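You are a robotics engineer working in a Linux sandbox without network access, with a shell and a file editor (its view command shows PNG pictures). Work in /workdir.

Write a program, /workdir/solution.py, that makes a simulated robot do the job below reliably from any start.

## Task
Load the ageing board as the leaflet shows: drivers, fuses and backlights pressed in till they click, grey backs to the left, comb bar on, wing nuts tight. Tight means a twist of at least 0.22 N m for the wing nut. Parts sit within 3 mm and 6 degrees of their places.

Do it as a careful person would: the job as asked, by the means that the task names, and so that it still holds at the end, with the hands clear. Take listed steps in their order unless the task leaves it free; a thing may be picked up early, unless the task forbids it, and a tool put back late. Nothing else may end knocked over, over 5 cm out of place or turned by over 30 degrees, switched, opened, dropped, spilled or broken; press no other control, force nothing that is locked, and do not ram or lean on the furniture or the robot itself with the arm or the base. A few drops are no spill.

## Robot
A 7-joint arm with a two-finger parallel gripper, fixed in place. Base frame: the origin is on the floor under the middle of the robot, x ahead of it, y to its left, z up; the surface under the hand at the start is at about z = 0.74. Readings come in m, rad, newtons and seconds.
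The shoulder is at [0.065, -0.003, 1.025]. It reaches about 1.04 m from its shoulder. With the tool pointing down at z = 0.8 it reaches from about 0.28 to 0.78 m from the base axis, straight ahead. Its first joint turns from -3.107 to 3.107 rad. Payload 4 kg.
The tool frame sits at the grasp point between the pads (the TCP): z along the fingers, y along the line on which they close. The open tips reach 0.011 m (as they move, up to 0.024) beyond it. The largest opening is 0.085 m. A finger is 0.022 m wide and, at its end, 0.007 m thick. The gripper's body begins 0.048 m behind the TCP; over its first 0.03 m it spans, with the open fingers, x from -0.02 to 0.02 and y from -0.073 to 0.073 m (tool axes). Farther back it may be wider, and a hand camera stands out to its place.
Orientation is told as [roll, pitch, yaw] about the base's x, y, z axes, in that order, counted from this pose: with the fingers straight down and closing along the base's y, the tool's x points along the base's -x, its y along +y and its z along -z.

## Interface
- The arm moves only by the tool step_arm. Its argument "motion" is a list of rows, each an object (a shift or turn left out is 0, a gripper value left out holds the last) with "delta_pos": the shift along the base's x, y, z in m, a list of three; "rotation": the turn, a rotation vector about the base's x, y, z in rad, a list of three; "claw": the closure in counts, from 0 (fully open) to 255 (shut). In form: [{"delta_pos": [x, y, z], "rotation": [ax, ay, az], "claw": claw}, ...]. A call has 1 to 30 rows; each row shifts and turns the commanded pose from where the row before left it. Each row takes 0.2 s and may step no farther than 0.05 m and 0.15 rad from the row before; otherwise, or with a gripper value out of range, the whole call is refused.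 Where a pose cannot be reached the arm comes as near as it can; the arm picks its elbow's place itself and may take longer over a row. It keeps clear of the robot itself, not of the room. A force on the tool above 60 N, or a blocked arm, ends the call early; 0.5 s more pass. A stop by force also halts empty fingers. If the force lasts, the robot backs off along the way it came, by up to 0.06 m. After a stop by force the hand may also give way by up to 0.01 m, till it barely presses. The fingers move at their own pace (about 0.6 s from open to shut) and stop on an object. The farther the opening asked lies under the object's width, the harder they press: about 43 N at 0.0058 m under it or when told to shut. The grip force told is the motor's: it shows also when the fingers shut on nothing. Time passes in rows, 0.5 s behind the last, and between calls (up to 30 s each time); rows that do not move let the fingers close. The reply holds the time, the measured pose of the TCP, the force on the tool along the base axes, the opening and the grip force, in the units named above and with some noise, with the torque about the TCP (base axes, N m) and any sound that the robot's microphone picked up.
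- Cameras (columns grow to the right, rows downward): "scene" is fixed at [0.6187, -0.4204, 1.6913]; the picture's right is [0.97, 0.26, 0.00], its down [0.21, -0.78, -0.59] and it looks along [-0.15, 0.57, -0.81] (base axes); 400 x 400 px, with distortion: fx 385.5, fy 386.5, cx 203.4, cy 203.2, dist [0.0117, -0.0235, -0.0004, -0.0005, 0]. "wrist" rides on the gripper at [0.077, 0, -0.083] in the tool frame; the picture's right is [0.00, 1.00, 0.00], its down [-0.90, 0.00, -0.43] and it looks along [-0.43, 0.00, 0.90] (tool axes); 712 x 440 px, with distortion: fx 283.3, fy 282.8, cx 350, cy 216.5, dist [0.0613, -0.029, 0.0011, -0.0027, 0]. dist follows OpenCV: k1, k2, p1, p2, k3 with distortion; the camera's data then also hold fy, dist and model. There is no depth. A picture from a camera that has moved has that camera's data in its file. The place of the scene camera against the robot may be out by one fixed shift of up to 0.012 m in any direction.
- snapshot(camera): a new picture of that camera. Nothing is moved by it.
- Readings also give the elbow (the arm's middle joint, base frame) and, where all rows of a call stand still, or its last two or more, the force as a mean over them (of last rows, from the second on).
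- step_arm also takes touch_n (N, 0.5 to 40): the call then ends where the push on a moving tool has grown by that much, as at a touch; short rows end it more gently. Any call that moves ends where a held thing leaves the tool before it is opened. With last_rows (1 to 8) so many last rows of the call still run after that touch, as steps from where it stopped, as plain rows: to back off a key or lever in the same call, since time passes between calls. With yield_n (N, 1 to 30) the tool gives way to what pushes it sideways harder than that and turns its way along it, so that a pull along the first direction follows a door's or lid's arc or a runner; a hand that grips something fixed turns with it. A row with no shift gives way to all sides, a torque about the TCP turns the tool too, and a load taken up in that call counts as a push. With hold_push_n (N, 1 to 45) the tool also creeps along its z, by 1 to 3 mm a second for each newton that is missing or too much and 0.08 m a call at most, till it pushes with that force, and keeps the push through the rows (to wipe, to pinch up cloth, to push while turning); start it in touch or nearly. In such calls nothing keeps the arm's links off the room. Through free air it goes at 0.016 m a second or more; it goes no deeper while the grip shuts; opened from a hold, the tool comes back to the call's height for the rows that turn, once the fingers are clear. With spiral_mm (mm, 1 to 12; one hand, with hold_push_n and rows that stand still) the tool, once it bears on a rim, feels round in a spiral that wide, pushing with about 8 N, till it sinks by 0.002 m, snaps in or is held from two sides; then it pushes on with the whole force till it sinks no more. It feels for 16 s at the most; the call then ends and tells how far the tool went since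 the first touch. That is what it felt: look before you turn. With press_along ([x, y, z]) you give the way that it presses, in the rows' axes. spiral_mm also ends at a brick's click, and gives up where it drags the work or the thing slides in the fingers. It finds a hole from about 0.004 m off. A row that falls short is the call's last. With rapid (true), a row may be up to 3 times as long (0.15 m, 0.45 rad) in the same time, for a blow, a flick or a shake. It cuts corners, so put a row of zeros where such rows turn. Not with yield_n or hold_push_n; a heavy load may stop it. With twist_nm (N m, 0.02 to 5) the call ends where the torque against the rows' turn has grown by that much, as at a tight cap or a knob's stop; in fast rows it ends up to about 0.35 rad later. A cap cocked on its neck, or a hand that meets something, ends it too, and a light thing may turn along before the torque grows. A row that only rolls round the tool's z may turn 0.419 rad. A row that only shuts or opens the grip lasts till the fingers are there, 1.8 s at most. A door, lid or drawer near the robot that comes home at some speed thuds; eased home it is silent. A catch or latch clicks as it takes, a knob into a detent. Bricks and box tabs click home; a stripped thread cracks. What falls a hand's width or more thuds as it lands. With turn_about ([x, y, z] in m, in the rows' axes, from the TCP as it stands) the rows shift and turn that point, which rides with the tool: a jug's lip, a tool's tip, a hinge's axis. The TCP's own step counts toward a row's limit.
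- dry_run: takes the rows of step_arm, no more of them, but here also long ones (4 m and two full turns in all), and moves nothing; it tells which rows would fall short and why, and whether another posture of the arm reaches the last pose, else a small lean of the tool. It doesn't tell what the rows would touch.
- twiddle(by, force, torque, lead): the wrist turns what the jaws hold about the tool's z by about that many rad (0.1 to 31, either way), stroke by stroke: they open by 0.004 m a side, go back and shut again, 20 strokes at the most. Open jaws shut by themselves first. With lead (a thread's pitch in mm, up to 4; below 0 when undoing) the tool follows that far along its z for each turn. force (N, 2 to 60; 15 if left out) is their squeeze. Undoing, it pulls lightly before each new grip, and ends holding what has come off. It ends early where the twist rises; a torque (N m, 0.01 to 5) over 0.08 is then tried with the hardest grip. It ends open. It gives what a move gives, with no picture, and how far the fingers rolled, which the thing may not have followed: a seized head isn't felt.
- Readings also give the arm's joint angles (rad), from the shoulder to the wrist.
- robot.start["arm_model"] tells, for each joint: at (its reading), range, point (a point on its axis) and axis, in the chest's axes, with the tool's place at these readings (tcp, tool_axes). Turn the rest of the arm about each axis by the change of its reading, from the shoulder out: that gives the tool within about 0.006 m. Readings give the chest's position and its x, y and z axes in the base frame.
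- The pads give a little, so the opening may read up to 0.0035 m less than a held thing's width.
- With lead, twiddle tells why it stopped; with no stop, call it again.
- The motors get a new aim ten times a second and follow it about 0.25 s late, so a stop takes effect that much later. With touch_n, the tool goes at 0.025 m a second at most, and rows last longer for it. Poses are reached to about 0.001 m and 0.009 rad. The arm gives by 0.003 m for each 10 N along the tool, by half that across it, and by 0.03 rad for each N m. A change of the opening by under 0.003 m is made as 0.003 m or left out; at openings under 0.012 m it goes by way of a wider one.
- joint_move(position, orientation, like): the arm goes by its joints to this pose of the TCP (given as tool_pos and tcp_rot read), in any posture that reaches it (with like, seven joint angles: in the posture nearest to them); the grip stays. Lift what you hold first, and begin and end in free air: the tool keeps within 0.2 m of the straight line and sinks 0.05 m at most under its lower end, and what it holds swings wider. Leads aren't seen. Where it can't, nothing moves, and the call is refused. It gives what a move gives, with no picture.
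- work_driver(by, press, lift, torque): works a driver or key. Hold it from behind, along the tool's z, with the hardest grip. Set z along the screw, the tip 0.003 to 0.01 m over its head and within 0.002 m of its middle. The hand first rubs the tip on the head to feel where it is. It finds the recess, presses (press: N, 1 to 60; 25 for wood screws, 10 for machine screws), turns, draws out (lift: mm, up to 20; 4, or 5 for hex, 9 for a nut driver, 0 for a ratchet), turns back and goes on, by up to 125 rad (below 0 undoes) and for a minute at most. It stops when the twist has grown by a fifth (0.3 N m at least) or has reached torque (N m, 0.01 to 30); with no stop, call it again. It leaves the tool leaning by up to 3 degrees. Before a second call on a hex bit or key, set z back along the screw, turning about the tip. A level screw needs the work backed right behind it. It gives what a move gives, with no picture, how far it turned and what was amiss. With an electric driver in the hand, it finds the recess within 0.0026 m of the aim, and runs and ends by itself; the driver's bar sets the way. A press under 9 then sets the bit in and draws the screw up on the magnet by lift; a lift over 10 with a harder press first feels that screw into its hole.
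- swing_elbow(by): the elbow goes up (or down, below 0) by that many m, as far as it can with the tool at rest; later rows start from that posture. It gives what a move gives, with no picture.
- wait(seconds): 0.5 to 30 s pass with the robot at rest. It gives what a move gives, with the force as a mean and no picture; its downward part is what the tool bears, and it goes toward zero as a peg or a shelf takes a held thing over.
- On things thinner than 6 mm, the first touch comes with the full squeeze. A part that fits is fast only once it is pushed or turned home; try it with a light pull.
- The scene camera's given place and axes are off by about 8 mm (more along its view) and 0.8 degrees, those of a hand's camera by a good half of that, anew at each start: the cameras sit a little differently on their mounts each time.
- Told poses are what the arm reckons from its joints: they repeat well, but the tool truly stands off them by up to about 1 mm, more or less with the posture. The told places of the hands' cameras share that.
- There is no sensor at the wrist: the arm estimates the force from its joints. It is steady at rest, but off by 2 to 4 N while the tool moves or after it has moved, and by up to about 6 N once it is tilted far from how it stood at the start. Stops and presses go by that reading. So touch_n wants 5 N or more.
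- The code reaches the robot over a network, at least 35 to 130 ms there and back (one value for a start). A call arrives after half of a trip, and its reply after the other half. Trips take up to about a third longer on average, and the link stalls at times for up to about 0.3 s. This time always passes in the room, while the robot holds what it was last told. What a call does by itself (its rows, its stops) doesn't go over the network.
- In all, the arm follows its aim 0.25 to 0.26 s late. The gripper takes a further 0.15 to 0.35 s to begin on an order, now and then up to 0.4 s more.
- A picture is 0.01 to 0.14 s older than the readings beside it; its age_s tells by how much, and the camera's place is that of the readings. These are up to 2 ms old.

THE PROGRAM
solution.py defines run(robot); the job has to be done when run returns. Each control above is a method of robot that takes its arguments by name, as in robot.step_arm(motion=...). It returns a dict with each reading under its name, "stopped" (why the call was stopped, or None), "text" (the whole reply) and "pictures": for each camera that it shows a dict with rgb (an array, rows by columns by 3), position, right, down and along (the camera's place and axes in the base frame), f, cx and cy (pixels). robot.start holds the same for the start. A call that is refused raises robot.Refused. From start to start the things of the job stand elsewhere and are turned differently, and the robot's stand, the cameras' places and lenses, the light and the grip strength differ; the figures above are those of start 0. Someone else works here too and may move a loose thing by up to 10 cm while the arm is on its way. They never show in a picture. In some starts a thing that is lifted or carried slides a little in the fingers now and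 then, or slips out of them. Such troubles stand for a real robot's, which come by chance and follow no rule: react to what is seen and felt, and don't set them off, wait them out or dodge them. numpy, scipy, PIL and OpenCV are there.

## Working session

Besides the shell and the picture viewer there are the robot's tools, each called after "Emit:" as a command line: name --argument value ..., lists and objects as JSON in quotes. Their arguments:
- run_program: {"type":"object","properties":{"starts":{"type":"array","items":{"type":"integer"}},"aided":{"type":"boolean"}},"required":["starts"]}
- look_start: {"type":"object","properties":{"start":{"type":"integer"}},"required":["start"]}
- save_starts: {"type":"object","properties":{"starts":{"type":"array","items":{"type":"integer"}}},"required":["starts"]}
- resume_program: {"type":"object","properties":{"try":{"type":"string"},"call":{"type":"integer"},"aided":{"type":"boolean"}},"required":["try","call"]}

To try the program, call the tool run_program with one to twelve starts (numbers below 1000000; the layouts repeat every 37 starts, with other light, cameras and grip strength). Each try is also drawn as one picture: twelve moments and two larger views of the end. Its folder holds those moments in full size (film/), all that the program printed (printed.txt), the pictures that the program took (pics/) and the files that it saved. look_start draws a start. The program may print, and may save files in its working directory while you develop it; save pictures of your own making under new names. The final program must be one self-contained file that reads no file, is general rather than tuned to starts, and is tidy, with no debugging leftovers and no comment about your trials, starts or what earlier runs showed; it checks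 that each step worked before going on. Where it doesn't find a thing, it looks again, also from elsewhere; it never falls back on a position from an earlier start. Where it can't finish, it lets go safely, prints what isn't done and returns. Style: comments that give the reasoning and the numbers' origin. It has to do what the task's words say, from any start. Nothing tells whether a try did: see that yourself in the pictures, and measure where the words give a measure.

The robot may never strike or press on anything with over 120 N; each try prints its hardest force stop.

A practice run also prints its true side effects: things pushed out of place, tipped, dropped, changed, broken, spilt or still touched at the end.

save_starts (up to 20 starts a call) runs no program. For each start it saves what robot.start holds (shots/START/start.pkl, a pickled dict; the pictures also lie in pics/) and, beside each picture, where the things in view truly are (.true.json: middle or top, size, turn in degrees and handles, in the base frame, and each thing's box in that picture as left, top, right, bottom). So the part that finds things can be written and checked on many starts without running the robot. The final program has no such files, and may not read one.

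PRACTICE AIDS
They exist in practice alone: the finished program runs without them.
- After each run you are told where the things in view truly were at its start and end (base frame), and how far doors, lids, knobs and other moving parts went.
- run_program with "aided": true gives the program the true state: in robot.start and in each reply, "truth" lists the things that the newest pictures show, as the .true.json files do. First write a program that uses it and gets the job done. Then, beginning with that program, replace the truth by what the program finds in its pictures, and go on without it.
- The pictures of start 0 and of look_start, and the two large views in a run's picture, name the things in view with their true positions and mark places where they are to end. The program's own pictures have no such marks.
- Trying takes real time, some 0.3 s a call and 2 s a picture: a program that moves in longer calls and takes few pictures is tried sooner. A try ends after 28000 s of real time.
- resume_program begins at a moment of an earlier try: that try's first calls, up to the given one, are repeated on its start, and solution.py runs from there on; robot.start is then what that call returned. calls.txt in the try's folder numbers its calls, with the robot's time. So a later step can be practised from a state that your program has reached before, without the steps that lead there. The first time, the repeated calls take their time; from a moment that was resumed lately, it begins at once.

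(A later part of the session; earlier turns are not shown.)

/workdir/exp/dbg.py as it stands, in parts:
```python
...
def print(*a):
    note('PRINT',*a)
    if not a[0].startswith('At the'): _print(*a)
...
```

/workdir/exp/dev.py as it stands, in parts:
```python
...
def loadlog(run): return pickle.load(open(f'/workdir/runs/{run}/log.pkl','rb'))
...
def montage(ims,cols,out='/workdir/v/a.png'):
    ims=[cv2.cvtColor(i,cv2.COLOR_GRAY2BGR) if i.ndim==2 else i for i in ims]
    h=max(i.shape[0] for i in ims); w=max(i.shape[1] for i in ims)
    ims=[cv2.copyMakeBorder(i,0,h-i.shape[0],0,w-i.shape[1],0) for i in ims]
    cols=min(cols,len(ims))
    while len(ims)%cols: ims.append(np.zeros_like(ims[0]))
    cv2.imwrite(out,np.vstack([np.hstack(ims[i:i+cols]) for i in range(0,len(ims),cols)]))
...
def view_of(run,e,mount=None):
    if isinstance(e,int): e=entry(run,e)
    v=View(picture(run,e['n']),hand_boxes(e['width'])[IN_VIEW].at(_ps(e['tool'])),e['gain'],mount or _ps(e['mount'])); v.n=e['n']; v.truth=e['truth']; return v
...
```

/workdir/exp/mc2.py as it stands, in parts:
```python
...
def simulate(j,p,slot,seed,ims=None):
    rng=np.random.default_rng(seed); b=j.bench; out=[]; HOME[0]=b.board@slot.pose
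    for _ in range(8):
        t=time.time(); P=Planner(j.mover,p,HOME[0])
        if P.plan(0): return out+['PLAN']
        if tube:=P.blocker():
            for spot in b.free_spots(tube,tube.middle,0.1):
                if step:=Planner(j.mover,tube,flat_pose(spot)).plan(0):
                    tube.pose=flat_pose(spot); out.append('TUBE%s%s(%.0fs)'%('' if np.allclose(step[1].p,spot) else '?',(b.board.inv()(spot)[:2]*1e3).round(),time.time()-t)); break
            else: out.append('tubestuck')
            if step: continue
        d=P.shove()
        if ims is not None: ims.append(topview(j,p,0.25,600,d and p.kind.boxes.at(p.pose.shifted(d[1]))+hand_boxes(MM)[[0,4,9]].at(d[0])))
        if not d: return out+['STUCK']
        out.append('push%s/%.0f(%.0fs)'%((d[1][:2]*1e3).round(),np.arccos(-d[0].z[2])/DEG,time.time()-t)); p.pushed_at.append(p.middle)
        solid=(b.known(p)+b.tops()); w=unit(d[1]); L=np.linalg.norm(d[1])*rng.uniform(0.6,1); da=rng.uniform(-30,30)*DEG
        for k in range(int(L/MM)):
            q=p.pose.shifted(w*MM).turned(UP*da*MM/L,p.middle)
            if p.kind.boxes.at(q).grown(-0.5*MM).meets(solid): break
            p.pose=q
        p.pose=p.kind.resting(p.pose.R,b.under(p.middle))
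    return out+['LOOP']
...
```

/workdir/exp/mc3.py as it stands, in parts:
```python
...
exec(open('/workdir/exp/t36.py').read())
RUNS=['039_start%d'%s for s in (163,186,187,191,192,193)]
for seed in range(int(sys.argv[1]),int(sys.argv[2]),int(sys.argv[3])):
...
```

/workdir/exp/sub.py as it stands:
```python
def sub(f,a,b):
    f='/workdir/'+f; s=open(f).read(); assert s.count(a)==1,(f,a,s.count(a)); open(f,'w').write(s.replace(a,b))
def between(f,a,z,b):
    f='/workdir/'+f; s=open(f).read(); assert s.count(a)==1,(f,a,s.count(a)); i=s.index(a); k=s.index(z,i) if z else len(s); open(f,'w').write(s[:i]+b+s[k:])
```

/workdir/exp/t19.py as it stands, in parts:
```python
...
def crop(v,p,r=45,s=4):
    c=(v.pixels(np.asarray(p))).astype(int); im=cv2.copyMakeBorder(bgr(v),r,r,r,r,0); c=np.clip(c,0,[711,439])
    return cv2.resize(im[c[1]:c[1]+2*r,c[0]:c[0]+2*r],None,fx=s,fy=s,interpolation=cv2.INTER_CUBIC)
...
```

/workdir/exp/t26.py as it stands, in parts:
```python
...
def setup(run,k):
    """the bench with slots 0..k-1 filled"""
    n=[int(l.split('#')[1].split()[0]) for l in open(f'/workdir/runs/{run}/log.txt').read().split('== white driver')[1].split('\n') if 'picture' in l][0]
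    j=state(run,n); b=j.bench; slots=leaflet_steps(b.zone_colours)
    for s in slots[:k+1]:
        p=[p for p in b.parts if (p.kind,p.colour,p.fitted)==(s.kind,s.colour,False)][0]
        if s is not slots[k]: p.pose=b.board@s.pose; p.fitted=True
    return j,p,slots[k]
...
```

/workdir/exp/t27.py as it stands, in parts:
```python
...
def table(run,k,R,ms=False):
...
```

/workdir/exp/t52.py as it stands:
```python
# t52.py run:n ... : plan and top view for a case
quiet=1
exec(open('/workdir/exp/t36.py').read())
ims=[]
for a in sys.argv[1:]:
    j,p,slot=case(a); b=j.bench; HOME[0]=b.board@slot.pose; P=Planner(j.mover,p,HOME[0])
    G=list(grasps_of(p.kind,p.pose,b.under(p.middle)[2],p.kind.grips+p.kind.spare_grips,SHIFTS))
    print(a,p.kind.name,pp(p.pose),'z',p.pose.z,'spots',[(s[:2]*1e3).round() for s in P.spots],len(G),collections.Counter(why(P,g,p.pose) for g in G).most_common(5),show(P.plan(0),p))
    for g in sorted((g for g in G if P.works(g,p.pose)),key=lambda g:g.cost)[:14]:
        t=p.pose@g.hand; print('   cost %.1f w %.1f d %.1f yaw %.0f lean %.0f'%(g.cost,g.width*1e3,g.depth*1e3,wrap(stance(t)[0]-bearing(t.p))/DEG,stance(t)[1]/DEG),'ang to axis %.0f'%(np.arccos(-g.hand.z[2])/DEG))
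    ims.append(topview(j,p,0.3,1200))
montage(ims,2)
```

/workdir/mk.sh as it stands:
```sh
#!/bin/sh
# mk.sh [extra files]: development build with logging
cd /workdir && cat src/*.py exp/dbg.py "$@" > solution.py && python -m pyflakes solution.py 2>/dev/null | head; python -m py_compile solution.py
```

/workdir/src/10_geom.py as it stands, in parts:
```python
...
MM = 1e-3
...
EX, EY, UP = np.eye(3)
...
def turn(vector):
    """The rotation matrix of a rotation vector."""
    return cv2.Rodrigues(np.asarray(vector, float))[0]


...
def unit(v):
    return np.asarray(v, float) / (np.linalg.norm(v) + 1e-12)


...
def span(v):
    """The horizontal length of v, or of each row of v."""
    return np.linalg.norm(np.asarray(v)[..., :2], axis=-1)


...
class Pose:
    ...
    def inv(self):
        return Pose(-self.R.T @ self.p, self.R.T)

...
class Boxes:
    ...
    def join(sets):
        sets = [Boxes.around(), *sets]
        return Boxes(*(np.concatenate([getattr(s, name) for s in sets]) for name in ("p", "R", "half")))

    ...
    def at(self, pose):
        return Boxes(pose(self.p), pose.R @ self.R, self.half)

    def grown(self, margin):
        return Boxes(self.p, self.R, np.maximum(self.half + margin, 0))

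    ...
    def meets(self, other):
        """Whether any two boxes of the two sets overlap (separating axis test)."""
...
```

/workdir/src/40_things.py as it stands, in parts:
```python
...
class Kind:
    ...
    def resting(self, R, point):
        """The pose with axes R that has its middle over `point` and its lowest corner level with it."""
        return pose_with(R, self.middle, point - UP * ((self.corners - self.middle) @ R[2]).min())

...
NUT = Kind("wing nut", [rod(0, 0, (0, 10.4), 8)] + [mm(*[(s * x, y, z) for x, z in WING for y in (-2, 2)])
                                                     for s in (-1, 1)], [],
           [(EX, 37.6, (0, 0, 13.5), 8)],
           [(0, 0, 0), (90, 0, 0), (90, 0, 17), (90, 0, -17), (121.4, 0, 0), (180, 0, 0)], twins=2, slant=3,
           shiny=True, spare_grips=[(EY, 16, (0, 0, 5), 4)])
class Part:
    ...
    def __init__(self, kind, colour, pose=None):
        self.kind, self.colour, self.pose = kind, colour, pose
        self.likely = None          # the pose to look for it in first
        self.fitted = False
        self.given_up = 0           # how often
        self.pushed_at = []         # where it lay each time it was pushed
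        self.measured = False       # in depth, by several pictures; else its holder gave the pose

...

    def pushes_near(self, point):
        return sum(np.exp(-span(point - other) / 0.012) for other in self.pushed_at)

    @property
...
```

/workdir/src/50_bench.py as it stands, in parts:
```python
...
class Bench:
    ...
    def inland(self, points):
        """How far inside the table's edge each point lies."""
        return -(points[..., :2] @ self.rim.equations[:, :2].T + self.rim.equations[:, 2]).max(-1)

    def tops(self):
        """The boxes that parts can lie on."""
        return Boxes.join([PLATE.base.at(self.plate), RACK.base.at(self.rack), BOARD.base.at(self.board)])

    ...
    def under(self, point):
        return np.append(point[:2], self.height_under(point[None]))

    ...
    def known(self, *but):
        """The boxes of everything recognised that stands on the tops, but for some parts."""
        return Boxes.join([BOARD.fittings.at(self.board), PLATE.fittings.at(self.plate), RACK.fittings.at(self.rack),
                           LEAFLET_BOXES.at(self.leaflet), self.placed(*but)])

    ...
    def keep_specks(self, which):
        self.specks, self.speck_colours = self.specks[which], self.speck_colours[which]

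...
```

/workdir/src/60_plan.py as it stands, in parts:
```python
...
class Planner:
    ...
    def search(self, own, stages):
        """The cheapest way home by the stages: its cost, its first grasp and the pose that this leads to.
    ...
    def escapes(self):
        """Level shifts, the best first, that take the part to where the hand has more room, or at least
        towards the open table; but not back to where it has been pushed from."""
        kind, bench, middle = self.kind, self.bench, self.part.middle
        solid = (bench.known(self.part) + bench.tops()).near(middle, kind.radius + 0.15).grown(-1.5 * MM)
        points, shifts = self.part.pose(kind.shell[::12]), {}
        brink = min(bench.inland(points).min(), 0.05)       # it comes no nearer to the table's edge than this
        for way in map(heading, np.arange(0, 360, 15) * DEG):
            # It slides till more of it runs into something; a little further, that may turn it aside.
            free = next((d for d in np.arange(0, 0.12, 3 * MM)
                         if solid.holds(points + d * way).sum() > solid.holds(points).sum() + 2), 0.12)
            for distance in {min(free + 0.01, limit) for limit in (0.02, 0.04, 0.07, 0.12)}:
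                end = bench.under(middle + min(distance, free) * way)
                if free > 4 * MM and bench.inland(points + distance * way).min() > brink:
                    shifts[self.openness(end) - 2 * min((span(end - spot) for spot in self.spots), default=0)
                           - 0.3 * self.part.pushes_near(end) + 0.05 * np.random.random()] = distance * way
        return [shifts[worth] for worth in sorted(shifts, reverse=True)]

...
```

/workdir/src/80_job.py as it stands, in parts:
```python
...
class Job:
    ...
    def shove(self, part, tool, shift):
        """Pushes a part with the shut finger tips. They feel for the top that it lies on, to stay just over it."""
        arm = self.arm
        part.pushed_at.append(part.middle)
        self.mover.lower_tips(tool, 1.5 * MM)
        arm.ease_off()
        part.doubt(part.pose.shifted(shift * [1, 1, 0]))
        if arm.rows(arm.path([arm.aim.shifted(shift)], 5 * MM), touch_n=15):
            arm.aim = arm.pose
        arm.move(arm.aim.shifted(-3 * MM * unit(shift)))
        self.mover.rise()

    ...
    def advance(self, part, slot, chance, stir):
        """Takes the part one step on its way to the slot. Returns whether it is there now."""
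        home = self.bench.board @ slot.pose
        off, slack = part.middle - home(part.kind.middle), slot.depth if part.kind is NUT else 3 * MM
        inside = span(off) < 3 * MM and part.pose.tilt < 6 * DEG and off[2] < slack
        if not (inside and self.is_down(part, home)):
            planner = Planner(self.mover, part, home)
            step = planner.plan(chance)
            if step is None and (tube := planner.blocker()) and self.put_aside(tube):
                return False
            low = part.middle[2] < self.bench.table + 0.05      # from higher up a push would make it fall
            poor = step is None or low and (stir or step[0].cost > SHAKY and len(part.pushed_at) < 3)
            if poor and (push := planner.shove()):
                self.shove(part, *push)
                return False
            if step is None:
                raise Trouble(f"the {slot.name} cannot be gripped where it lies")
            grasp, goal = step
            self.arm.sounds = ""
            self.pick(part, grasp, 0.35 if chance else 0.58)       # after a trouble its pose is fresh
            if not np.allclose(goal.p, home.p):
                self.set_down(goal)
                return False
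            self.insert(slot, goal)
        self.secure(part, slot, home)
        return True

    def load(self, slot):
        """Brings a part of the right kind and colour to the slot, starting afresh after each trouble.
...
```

```bash
cd /workdir && grep -n -A9 "drag ('\[360.6" runs/040_start200/log.txt | cut -c1-170; python exp/t52.py 040s200:445 | head -3 | cut -c1-400; cat > /tmp/a.py <<'E'
exec(open('/workdir/exp/dev.py').read())
run='040_start200'
ns=[e['n'] for e in loadlog(run) if 444<=e['n']<=456]
ims=[cv2.resize(cv2.imread('/workdir/v/a.png')[160:560,160:560],(560,560))]
for n in ns[:3]:
    v=view_of(run,n); ims.append(crop(v,[.40,.455,.75],140,2))
montage(ims,4)
E
python /tmp/a.py
cat > exp/shv.py <<'E'
# outcome of each shove: asked length, moved length
import re,sys,glob,numpy as np
for f in sorted(sum((glob.glob('/workdir/runs/%03d_*/log.txt'%int(a)) for a in sys.argv[1:]),[])):
    last=None; d=None; out=[]; stop=''
    for l in open(f):
        if l.startswith('== '): slot=l[3:].strip()
        if l.startswith('  plan NONE'): last=np.array(re.findall(r'\[(.*?)\]',l)[0].split(),float)
        if l.startswith('  drag ('): d=np.array(re.search(r'array\(\[(.*?)\]',l)[1].split(','),float); stop=''
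        if "{'touch_n': 15}" in l and "'touch'" in l: stop='!'
        if l.startswith('  ENTER'):
            p=np.array(re.findall(r'\[(.*?)\]',l)[0].split(),float)
            if d is not None: out.append('%s %.0f>%s%s'%(slot.split()[-1] if 'back' not in slot else 'card',np.linalg.norm(d),'%.0f'%np.linalg.norm(p-last) if last is not None else '?',stop)); d=None
            last=p
        if l.startswith('== '): last=None
    if out: print(f.split('/')[-2],', '.join(out))
E
python exp/shv.py 34 36 38 39 40
```

```text
693:  drag ('[360.6 441.8 775.7] [ 135.    0. -180.]', array([85., 85.,  0.])) (5.9s)
694-    #453 4 t=830 p=[380.  419.9 872.8] e=[ 0.2 -0.3 -0.1] er=[ 0.  -0.1  0.2] F=[ 1.33 -1.48 -2.09] Tz=-0.1 w=84.8 
695-    #454 13 t=833 p=[360.  442.4 882.8] e=[-0.3  0.6 -0.2] er=[-0.2 -0.1 -0.2] F=[ 0.62 -0.58 -0.2 ] Tz=-0.07 w=0.0 
696-    #455 12 t=836 p=[360.1 442.  807.1] e=[-0.5  0.2 -0.1] er=[ 0.2 -0.2 -0.2] F=[-0.79 -1.37 -0.14] Tz=-0.05 w=0.0 
697-    #456 swing q=[ 0.86  0.79 -0.19  1.5   0.18  0.86  1.24]
698-    #457 4 t=839 p=[360.4 441.2 787.6] e=[-0.2 -0.6  0.4] er=[ 0.2 -0.2 -0.2] F=[-0.34 -2.31  0.47] Tz=-0.08 w=0.0 
699-    #458 4{'touch_n': 7} t=840 p=[360.4 441.5 773.8] e=[-0.1 -0.2 -0.4] er=[ 0.1 -0.1 -0.2] F=[ 0.2 -2.   0.1] Tz=-0.03 w=0.0 
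700-    #459 25{'touch_n': 15} t=846 p=[445.8 527.  773.7] e=[ 0.4  0.5 -0.5] er=[ 0.  -0.  -0.2] F=[ 0.4 -3.9 -0.3] Tz=-0.17 w=0.0 
701-    #460 4 t=847 p=[443.2 524.8 773.9] e=[-0.1  0.4 -0.3] er=[ 0.1 -0.1 -0.2] F=[-0.23 -1.23 -1.38] Tz=-0.15 w=0.0 
702-    #461 6 t=849 p=[443.3 524.9 808.7] e=[ 0.1  0.4 -0.5] er=[ 0.1 -0.1 -0.1] F=[-2.8  -0.75 -0.46] Tz=-0.18 w=0.0 
040s200:445 backlight [416.1 497.5 744.9] [-16.3 -15.6  81.4] z [-0.316 -0.938  0.144] spots [array([ 60., 600.]), array([140., 680.]), array([220., 740.]), array([580., 460.]), array([320., 320.]), array([500., 520.]), array([640., 380.])] 2582 [('hit:body+knuckle+l1+l3+pad+wrist', 411), ('hit:body+knuckle+l1+l2+l3+pad+wrist', 316), ('hit:body+knuckle+l3+pad', 294), ('hit:body+knuckle+l3+pad+wris
034_start124 bar 70>104, bar 37>32, nut 40>27
034_start126 nut 40>19, nut 40>31, nut 69>?, nut 120>45, nut 70>20
034_start131 nut 120>?
036_start148 nut 120>?
036_start153 nut 70>38!
036_start154 nut 69>27
036_start155 zone 69>49, zone 20>4, nut 120>75
036_start157 nut 20>?
036_start158 zone 40>33, nut 70>?
038_start162 card 20>8, card 20>10, card 120>10
038_start163 bar 120>147, bar 40>14, bar 70>22!, bar 120>7!
038_start164 bar 70>63, nut 70>?, nut 120>115
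038_start166 driver 70>66, nut 40>?
038_start168 tube 120>113, nut 70>?, nut 120>113
038_start169 bar 94>56!
038_start170 nut 40>?, nut 120>104
039_start163 nut 40>22, nut 70>16!, nut 20>2, nut 20>15, nut 120>?
039_start185 nut 20>?
039_start190 nut 70>47
039_start191 nut 69>29
039_start192 nut 70>54
039_start193 nut 120>34, nut 120>7, nut 120>82, nut 69>58, nut 70>7!
039_start194 nut 40>?
039_start195 nut 70>?!, nut 40>?, nut 120>101
040_start163 nut 40>24, nut 70>15!, nut 55>173!, nut 120>?, nut 120>5!, nut 120>14!
040_start200 card 120>2, card 120>0, card 120>0, card 120>0, nut 40>20, nut 70>19!, nut 20>2, nut 20>3, nut 120>36!, nut 20>0!, nut 20>0!, nut 69>?, nut 70>42!, nut 70>50, nut 120>1!
040_start203 driver 70>65, nut 40>?
040_start205 nut 120>?, nut 70>42, nut 40>32
```

View /workdir/v/a.png

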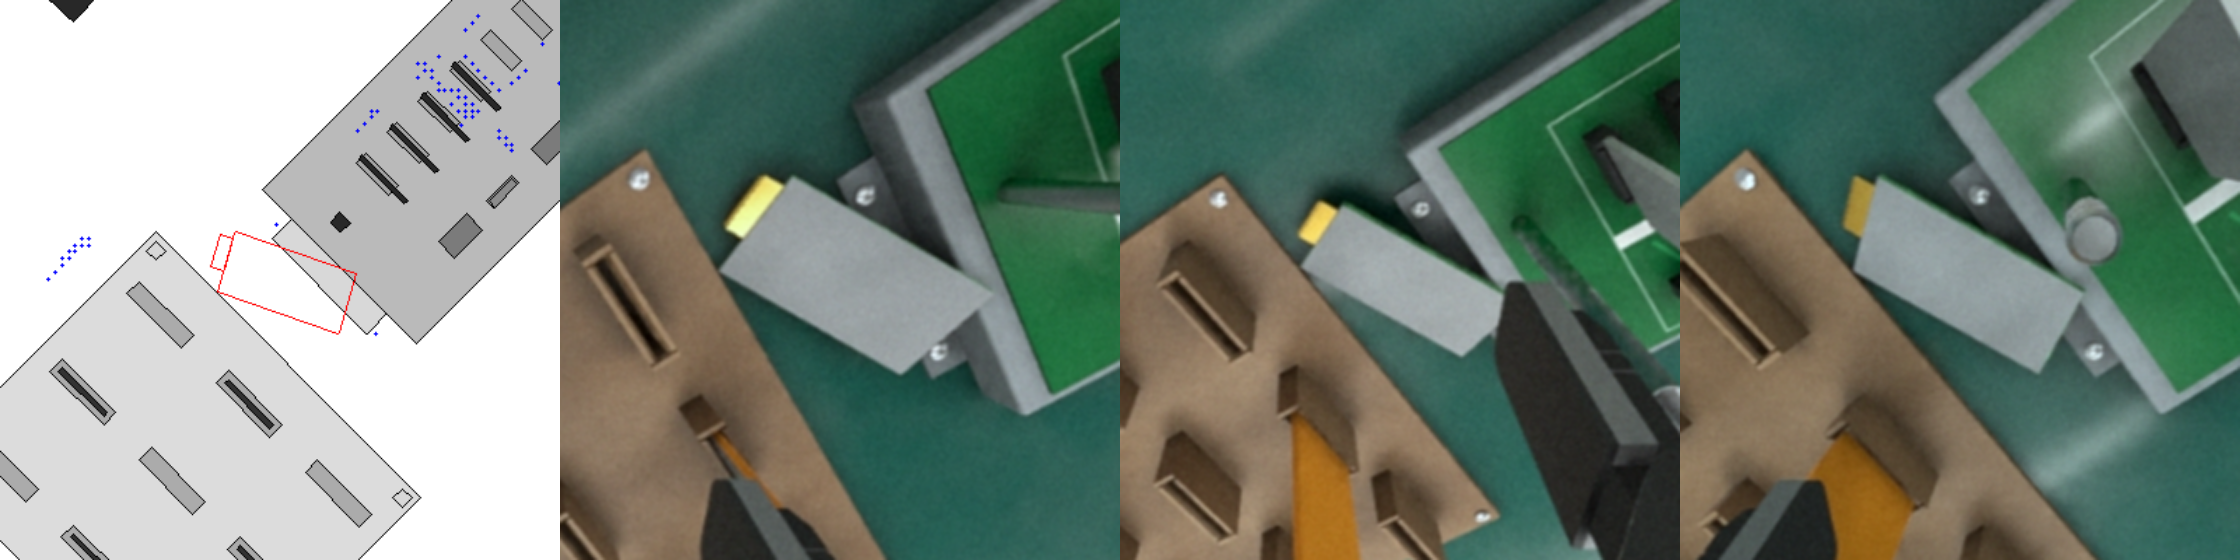

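```bash
cd /workdir && python - <<'E'
exec(open('exp/sub.py').read())
sub('src/40_things.py','self.pushed_at = []         # where it lay each time it was pushed','self.pushes = []            # where it lay each time it was pushed, and which way that was')
sub('src/40_things.py','''    def pushes_near(self, point):
        return sum(np.exp(-span(point - other) / 0.012) for other in self.pushed_at)
''','''    def in_vain(self, way, end):
        """How much a push along `way` to `end` undoes earlier ones, or repeats those that did not move the part."""
        return sum(np.exp(-span(end - start) / 0.012) + 3 * (span(self.middle - start) < 8 * MM and way @ other > 0.8)
                   for start, other in self.pushes)
''')
sub('src/60_plan.py','0.3 * self.part.pushes_near(end)','0.3 * self.part.in_vain(way, end)')
sub('src/60_plan.py','''or at least
        towards the open table; but not back to where it has been pushed from."""''','''or at least
        towards the open table."""''')
sub('src/80_job.py','part.pushed_at.append(part.middle)','part.pushes.append((part.middle, unit(shift)))')
sub('src/80_job.py','len(part.pushed_at)','len(part.pushes)')
sub('src/80_job.py','''They feel for the top that it lies on, to stay just over it."""''','''They feel for the top that it lies on, to stay just over
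        it. They go slowly, since a part that is pinched against something shoots away."""''')
sub('src/80_job.py','5 * MM), touch_n=15)','2.5 * MM), touch_n=10)')
E
sed -i 's/p.pushed_at.append(p.middle)/p.pushes.append((p.middle,unit(d[1])))/' exp/mc2.py; grep -ln pushed_at exp/*.py
cat > exp/mc4.py <<'E'
exec(open('/workdir/exp/mc2.py').read())
RUNS=['039_start%d'%s for s in (163,186,187,191,192,193)]+['040_start197']
for seed in range(int(sys.argv[1]),int(sys.argv[2]),2):
    rng=np.random.default_rng(seed)
    j,p,slot=setup(RUNS[seed%len(RUNS)],19); b=j.bench
    b.keep_specks(np.zeros(len(b.specks),bool))
    while True:
        q=b.plate.p+np.append(rng.uniform(-0.17,0.17,2),0)
        if span(q-b.plate.p)>0.17 or span(q)>0.925: continue
        P=NUT.resting(turn(UP*rng.uniform(0,6.28))@NUT.rests[rng.choice([2,3,4])],b.under(q))
        if NUT.boxes.at(P).grown(-2.5*MM).meets(b.known(p)+b.tops()) or b.inland(q[None])[0]<0.03: continue
        break
    p.pose=P; p.measured=True
    print(seed,'r=%.3f'%span(p.middle),(b.plate.inv()(p.middle)[:2]*1e3).round(),*simulate(j,p,slot,seed),flush=True)
E
sed -i 's/if p.kind.boxes.at(q).grown(-0.5\*MM).meets(solid): break/if solid.grown(-0.5*MM).holds(q(p.kind.shell[::6])).sum()>solid.grown(-0.5*MM).holds(p.pose(p.kind.shell[::6])).sum(): break/' exp/mc2.py
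for i in 0 1; do OMP_NUM_THREADS=1 timeout 570 python exp/mc4.py $i 120 > /tmp/mc4_$i.txt 2>&1 & done; wait; cat /tmp/mc4_*.txt | sort -n | awk '{c[$NF]++} length($0)>40{print} END{for(k in c)print k,c[k]}' | cut -c1-300
```

```text
4 r=0.916 [104. 109.] push[ -60. -104.]/36(3s) push[-85. -85.]/24(4s) PLAN
5 r=0.830 [ -1. 147.] push[-35.  61.]/24(5s) push[-104.   60.]/24(6s) PLAN
6 r=0.827 [83.  1.] push[ -60. -104.]/24(4s) PLAN
7 r=0.804 [-65. 126.] push[-85.  85.]/12(4s) PLAN
8 r=0.625 [-113.   26.] push[ -60. -104.]/12(6s) push[-116.  -31.]/0(5s) PLAN
9 r=0.739 [ 73. 126.] push[ 60. 104.]/12(3s) PLAN
13 r=0.872 [132.  17.] push[-85. -85.]/36(4s) PLAN
18 r=0.732 [-76.  28.] push[-85. -85.]/0(6s) push[67.  0.]/12(7s) push[ -0. -20.]/12(6s) push[20. 35.]/0(5s) PLAN
24 r=0.607 [ 32. -58.] push[  -0. -120.]/0(4s) PLAN
27 r=0.747 [-156.   57.] push[-22.   0.]/48(13s) push[-14.   8.]/60(17s) STUCK
39 r=0.824 [-24. 104.] push[-40. -23.]/24(5s) PLAN
41 r=0.679 [-169.  -11.] push[  -0. -120.]/36(9s) PLAN
45 r=0.671 [31. 32.] push[116.  31.]/0(3s) PLAN
47 r=0.804 [ -3. 119.] push[-85.  85.]/12(4s) PLAN
48 r=0.743 [-50.  -4.] push[-17. -10.]/12(3s) push[-14.  -8.]/12(4s) push[ 23. -40.]/0(4s) push[39. 10.]/0(4s) push[-18. -68.]/12(5s) push[-45. -45.]/12(5s) push[60. 60.]/12(4s) PLAN
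50 r=0.680 [ 37. -10.] push[ 85. -85.]/0(2s) PLAN
52 r=0.642 [-25.  39.] push[116. -31.]/0(4s) PLAN
53 r=0.874 [ 31. 123.] push[-42.  11.]/24(3s) push[-60. 104.]/24(3s) push[-61.  35.]/24(5s) PLAN
54 r=0.614 [-71. -62.] push[-120.    0.]/0(5s) PLAN
58 r=0.470 [-129.  -65.] push[-49.  49.]/0(6s) PLAN
59 r=0.587 [-111.   30.] push[120.   0.]/12(5s) PLAN
60 r=0.888 [75. 99.] push[-40.   0.]/36(3s) push[ -31. -116.]/24(3s) push[ -60. -104.]/24(4s) PLAN
61 r=0.745 [ 8. 43.] push[ 0. 70.]/12(3s) PLAN
64 r=0.815 [101. 112.] push[ -60. -104.]/24(3s) PLAN
67 r=0.799 [40.  7.] push[ 17. -10.]/12(4s) PLAN
69 r=0.803 [13. 26.] push[-17.  10.]/12(4s) push[ -0. -70.]/12(4s) push[ 0. 70.]/12(4s) PLAN
70 r=0.709 [-82.  25.] push[85. 85.]/12(5s) PLAN
74 r=0.859 [63. 70.] push[-14.  14.]/24(3s) push[ 0. 16.]/24(2s) push[-55. -32.]/36(4s) push[ 49. -49.]/36(4s) push[ -60. -104.]/24(3s) PLAN
76 r=0.851 [-9. 97.] push[-37.   0.]/24(4s) PLAN
78 r=0.671 [-119.   80.] push[20. 35.]/12(5s) PLAN
79 r=0.615 [42. -8.] push[ -31. -116.]/0(4s) PLAN
85 r=0.510 [-103. -116.] push[-68.  18.]/0(6s) PLAN
86 r=0.695 [110.  39.] push[ 10. -39.]/0(4s) PLAN
91 r=0.694 [-151.   46.] push[85. 85.]/36(12s) PLAN
94 r=0.642 [ 81. -58.] push[-85. -85.]/0(6s) PLAN
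102 r=0.649 [-102.  -61.] push[-120.    0.]/0(7s) PLAN
107 r=0.640 [ 8. 50.] push[  -0. -120.]/0(7s) PLAN
113 r=0.552 [-112.  -59.] push[-116.  -31.]/0(8s) PLAN
STUCK 1
PLAN 108
```

Emit:
save_starts --starts '[222,223,224,225,226,227,228,229,230,231,232,233,234,235,237,238,239,240,241,242]'

```text
shots/222: start.pkl, pics/000_scene.true.json, pics/000_wrist.true.json
shots/223: start.pkl, pics/000_scene.true.json, pics/000_wrist.true.json
shots/224: start.pkl, pics/000_scene.true.json, pics/000_wrist.true.json
shots/225: start.pkl, pics/000_scene.true.json, pics/000_wrist.true.json
shots/226: start.pkl, pics/000_scene.true.json, pics/000_wrist.true.json
shots/227: start.pkl, pics/000_scene.true.json, pics/000_wrist.true.json
shots/228: start.pkl, pics/000_scene.true.json, pics/000_wrist.true.json
shots/229: start.pkl, pics/000_scene.true.json, pics/000_wrist.true.json
shots/230: start.pkl, pics/000_scene.true.json, pics/000_wrist.true.json
shots/231: start.pkl, pics/000_scene.true.json, pics/000_wrist.true.json
shots/232: start.pkl, pics/000_scene.true.json, pics/000_wrist.true.json
shots/233: start.pkl, pics/000_scene.true.json, pics/000_wrist.true.json
shots/234: start.pkl, pics/000_scene.true.json, pics/000_wrist.true.json
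shots/235: start.pkl, pics/000_scene.true.json, pics/000_wrist.true.json
shots/237: start.pkl, pics/000_scene.true.json, pics/000_wrist.true.json
shots/238: start.pkl, pics/000_scene.true.json, pics/000_wrist.true.json
shots/239: start.pkl, pics/000_scene.true.json, pics/000_wrist.true.json
shots/240: start.pkl, pics/000_scene.true.json, pics/000_wrist.true.json
shots/241: start.pkl, pics/000_scene.true.json, pics/000_wrist.true.json
shots/242: start.pkl, pics/000_scene.true.json, pics/000_wrist.true.json
```

Emit:
save_starts --starts '[207,208,243,244,245,259,260,261,262,263,264,265,266,267,268,269,270,271,272,274]'

```text
shots/207: start.pkl, pics/000_scene.true.json, pics/000_wrist.true.json
shots/208: start.pkl, pics/000_scene.true.json, pics/000_wrist.true.json
shots/243: start.pkl, pics/000_scene.true.json, pics/000_wrist.true.json
shots/244: start.pkl, pics/000_scene.true.json, pics/000_wrist.true.json
shots/245: start.pkl, pics/000_scene.true.json, pics/000_wrist.true.json
shots/259: start.pkl, pics/000_scene.true.json, pics/000_wrist.true.json
shots/260: start.pkl, pics/000_scene.true.json, pics/000_wrist.true.json
shots/261: start.pkl, pics/000_scene.true.json, pics/000_wrist.true.json
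shots/262: start.pkl, pics/000_scene.true.json, pics/000_wrist.true.json
shots/263: start.pkl, pics/000_scene.true.json, pics/000_wrist.true.json
shots/264: start.pkl, pics/000_scene.true.json, pics/000_wrist.true.json
shots/265: start.pkl, pics/000_scene.true.json, pics/000_wrist.true.json
shots/266: start.pkl, pics/000_scene.true.json, pics/000_wrist.true.json
shots/267: start.pkl, pics/000_scene.true.json, pics/000_wrist.true.json
shots/268: start.pkl, pics/000_scene.true.json, pics/000_wrist.true.json
shots/269: start.pkl, pics/000_scene.true.json, pics/000_wrist.true.json
shots/270: start.pkl, pics/000_scene.true.json, pics/000_wrist.true.json
shots/271: start.pkl, pics/000_scene.true.json, pics/000_wrist.true.json
shots/272: start.pkl, pics/000_scene.true.json, pics/000_wrist.true.json
shots/274: start.pkl, pics/000_scene.true.json, pics/000_wrist.true.json
```

```bash
cd /workdir && ./mk.sh; awk 'length>120{print FILENAME":"FNR}' src/*.py; python - <<'E'
import pickle,glob,numpy as np
np.set_printoptions(precision=2,suppress=True,linewidth=200)
for f in sorted(glob.glob('shots/*/start.pkl'),key=lambda f:int(f.split('/')[1])):
    k=int(f.split('/')[1]); s=pickle.load(open(f,'rb')); q=np.array(s['joint angles']); p=np.array(s['tool_pos'])
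    if abs(q[2])>0.6 or p[0]<0.1 or p[2]<1.04 or p[1]<0 or np.hypot(*p[:2])>0.56 or np.abs(s['tcp_rot']).max()>0.05: print(k,p,np.array(s['tcp_rot']),q)
E
```

```text
2 [0.42 0.2  1.06] [ 0.01  0.   -0.01] [-0.04  0.32 -0.74  1.51  0.21  1.4   2.42]
6 [ 0.45 -0.31  1.08] [0. 0. 0.] [-0.45  0.45  0.38  1.18 -0.16  1.54 -2.34]
8 [0.45 0.1  1.1 ] [-0.  0.  0.] [-0.56  0.46 -1.27  1.43  0.44  1.57  2.46]
10 [ 0.37 -0.04  1.13] [-0. -0.  0.] [-2.1  -0.51 -1.24  1.56 -0.49  1.74 -2.32]
12 [0.44 0.15 1.12] [0. 0. 0.] [-0.24  0.31 -0.86  1.35  0.24  1.58  2.54]
14 [0.4  0.13 1.03] [ 0. -0. -0.] [-0.24  0.22 -0.73  1.71  0.15  1.27  2.62]
19 [ 0.45 -0.08  1.05] [0. 0. 0.] [ 0.37  0.26  0.74  1.6  -0.18  1.35 -2.75]
20 [ 0.44 -0.04  1.13] [0. 0. 0.] [ 0.51  0.19  0.78  1.44 -0.13  1.57 -2.88]
22 [ 0.24 -0.39  1.06] [-0.  0.  0.] [-1.14  0.29  0.    1.46 -0.    1.39 -2.  ]
23 [0.09 0.37 1.08] [0. 0. 0.] [ 1.48  0.13 -0.    1.61  0.    1.39  1.66]
199 [0.01 0.38 1.09] [0. 0. 0.] [ 1.67  0.16 -0.04  1.54  0.01  1.43  1.43]
207 [ 0.38 -0.25  1.14] [0. 0. 0.] [-0.39  0.23  0.39  1.31 -0.09  1.61 -2.38]
224 [ 0.44 -0.14  1.09] [0. 0. 0.] [ 0.14  0.24  0.65  1.49 -0.14  1.46 -2.64]
225 [0.43 0.1  1.11] [0. 0. 0.] [-0.55  0.33 -1.14  1.45  0.3   1.55  2.56]
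226 [0.38 0.02 1.13] [-0. -0.  0.] [-1.92 -0.51 -1.24  1.57 -0.49  1.74 -2.5 ]
227 [0.36 0.09 1.14] [0. 0. 0.] [ 2.07 -0.37  1.31  1.56  0.36  1.67  2.4 ]
228 [ 0.29 -0.35  1.1 ] [-0. -0.  0.] [-0.66  0.27  0.45  1.39 -0.12  1.51 -2.04]
232 [0.43 0.13 1.07] [0. 0. 0.] [-0.23  0.27 -0.76  1.53  0.19  1.41  2.6 ]
233 [0.44 0.07 1.13] [0. 0. 0.] [-0.69  0.48 -1.44  1.39  0.47  1.67  2.46]
234 [ 0.45 -0.11  1.09] [0. 0. 0.] [ 0.23  0.23  0.65  1.5  -0.14  1.45 -2.72]
236 [-0.01  0.38  1.09] [0. 0. 0.] [ 1.7   0.17 -0.06  1.54  0.01  1.43  1.39]
238 [ 0.46 -0.01  1.04] [ 0. -0.  0.] [ 0.94  0.64  1.63  1.64 -0.64  1.55 -2.42]
241 [0.42 0.19 1.1 ] [0. 0. 0.] [-0.04  0.29 -0.73  1.4   0.2   1.52  2.46]
242 [0.45 0.31 1.04] [0. 0. 0.] [ 0.61  0.46 -0.1   1.29  0.05  1.39  2.43]
244 [ 0.35 -0.36  1.06] [0. 0. 0.] [-0.65  0.37  0.35  1.37 -0.13  1.42 -2.14]
265 [0.46 0.09 1.1 ] [0. 0. 0.] [-0.34  0.32 -0.81  1.4   0.23  1.52  2.69]
267 [0.42 0.19 1.1 ] [0. 0. 0.] [-0.04  0.3  -0.73  1.42  0.2   1.5   2.46]
269 [ 0.41 -0.13  1.11] [0. 0. 0.] [ 0.34  0.15  0.83  1.52 -0.11  1.51 -2.65]
270 [0.42 0.19 1.07] [0. 0. 0.] [-0.07  0.31 -0.75  1.49  0.21  1.42  2.46]
271 [0.43 0.16 1.06] [0. 0. 0.] [-0.15  0.32 -0.77  1.54  0.23  1.37  2.5 ]
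272 [ 0.46 -0.02  1.12] [ 0. -0. -0.] [ 0.9   0.56  1.67  1.43 -0.57  1.74 -2.47]
421 [0.19 0.42 1.04] [0. 0. 0.] [ 1.25  0.32 -0.01  1.49  0.01  1.33  1.88]
717 [-0.01  0.38  1.1 ] [0. 0. 0.] [ 1.73  0.16 -0.01  1.49  0.    1.49  1.4 ]
865 [0.37 0.05 1.13] [-0. -0.  0.] [-1.03  0.43 -1.76  1.55  0.43  1.67  2.44]
```

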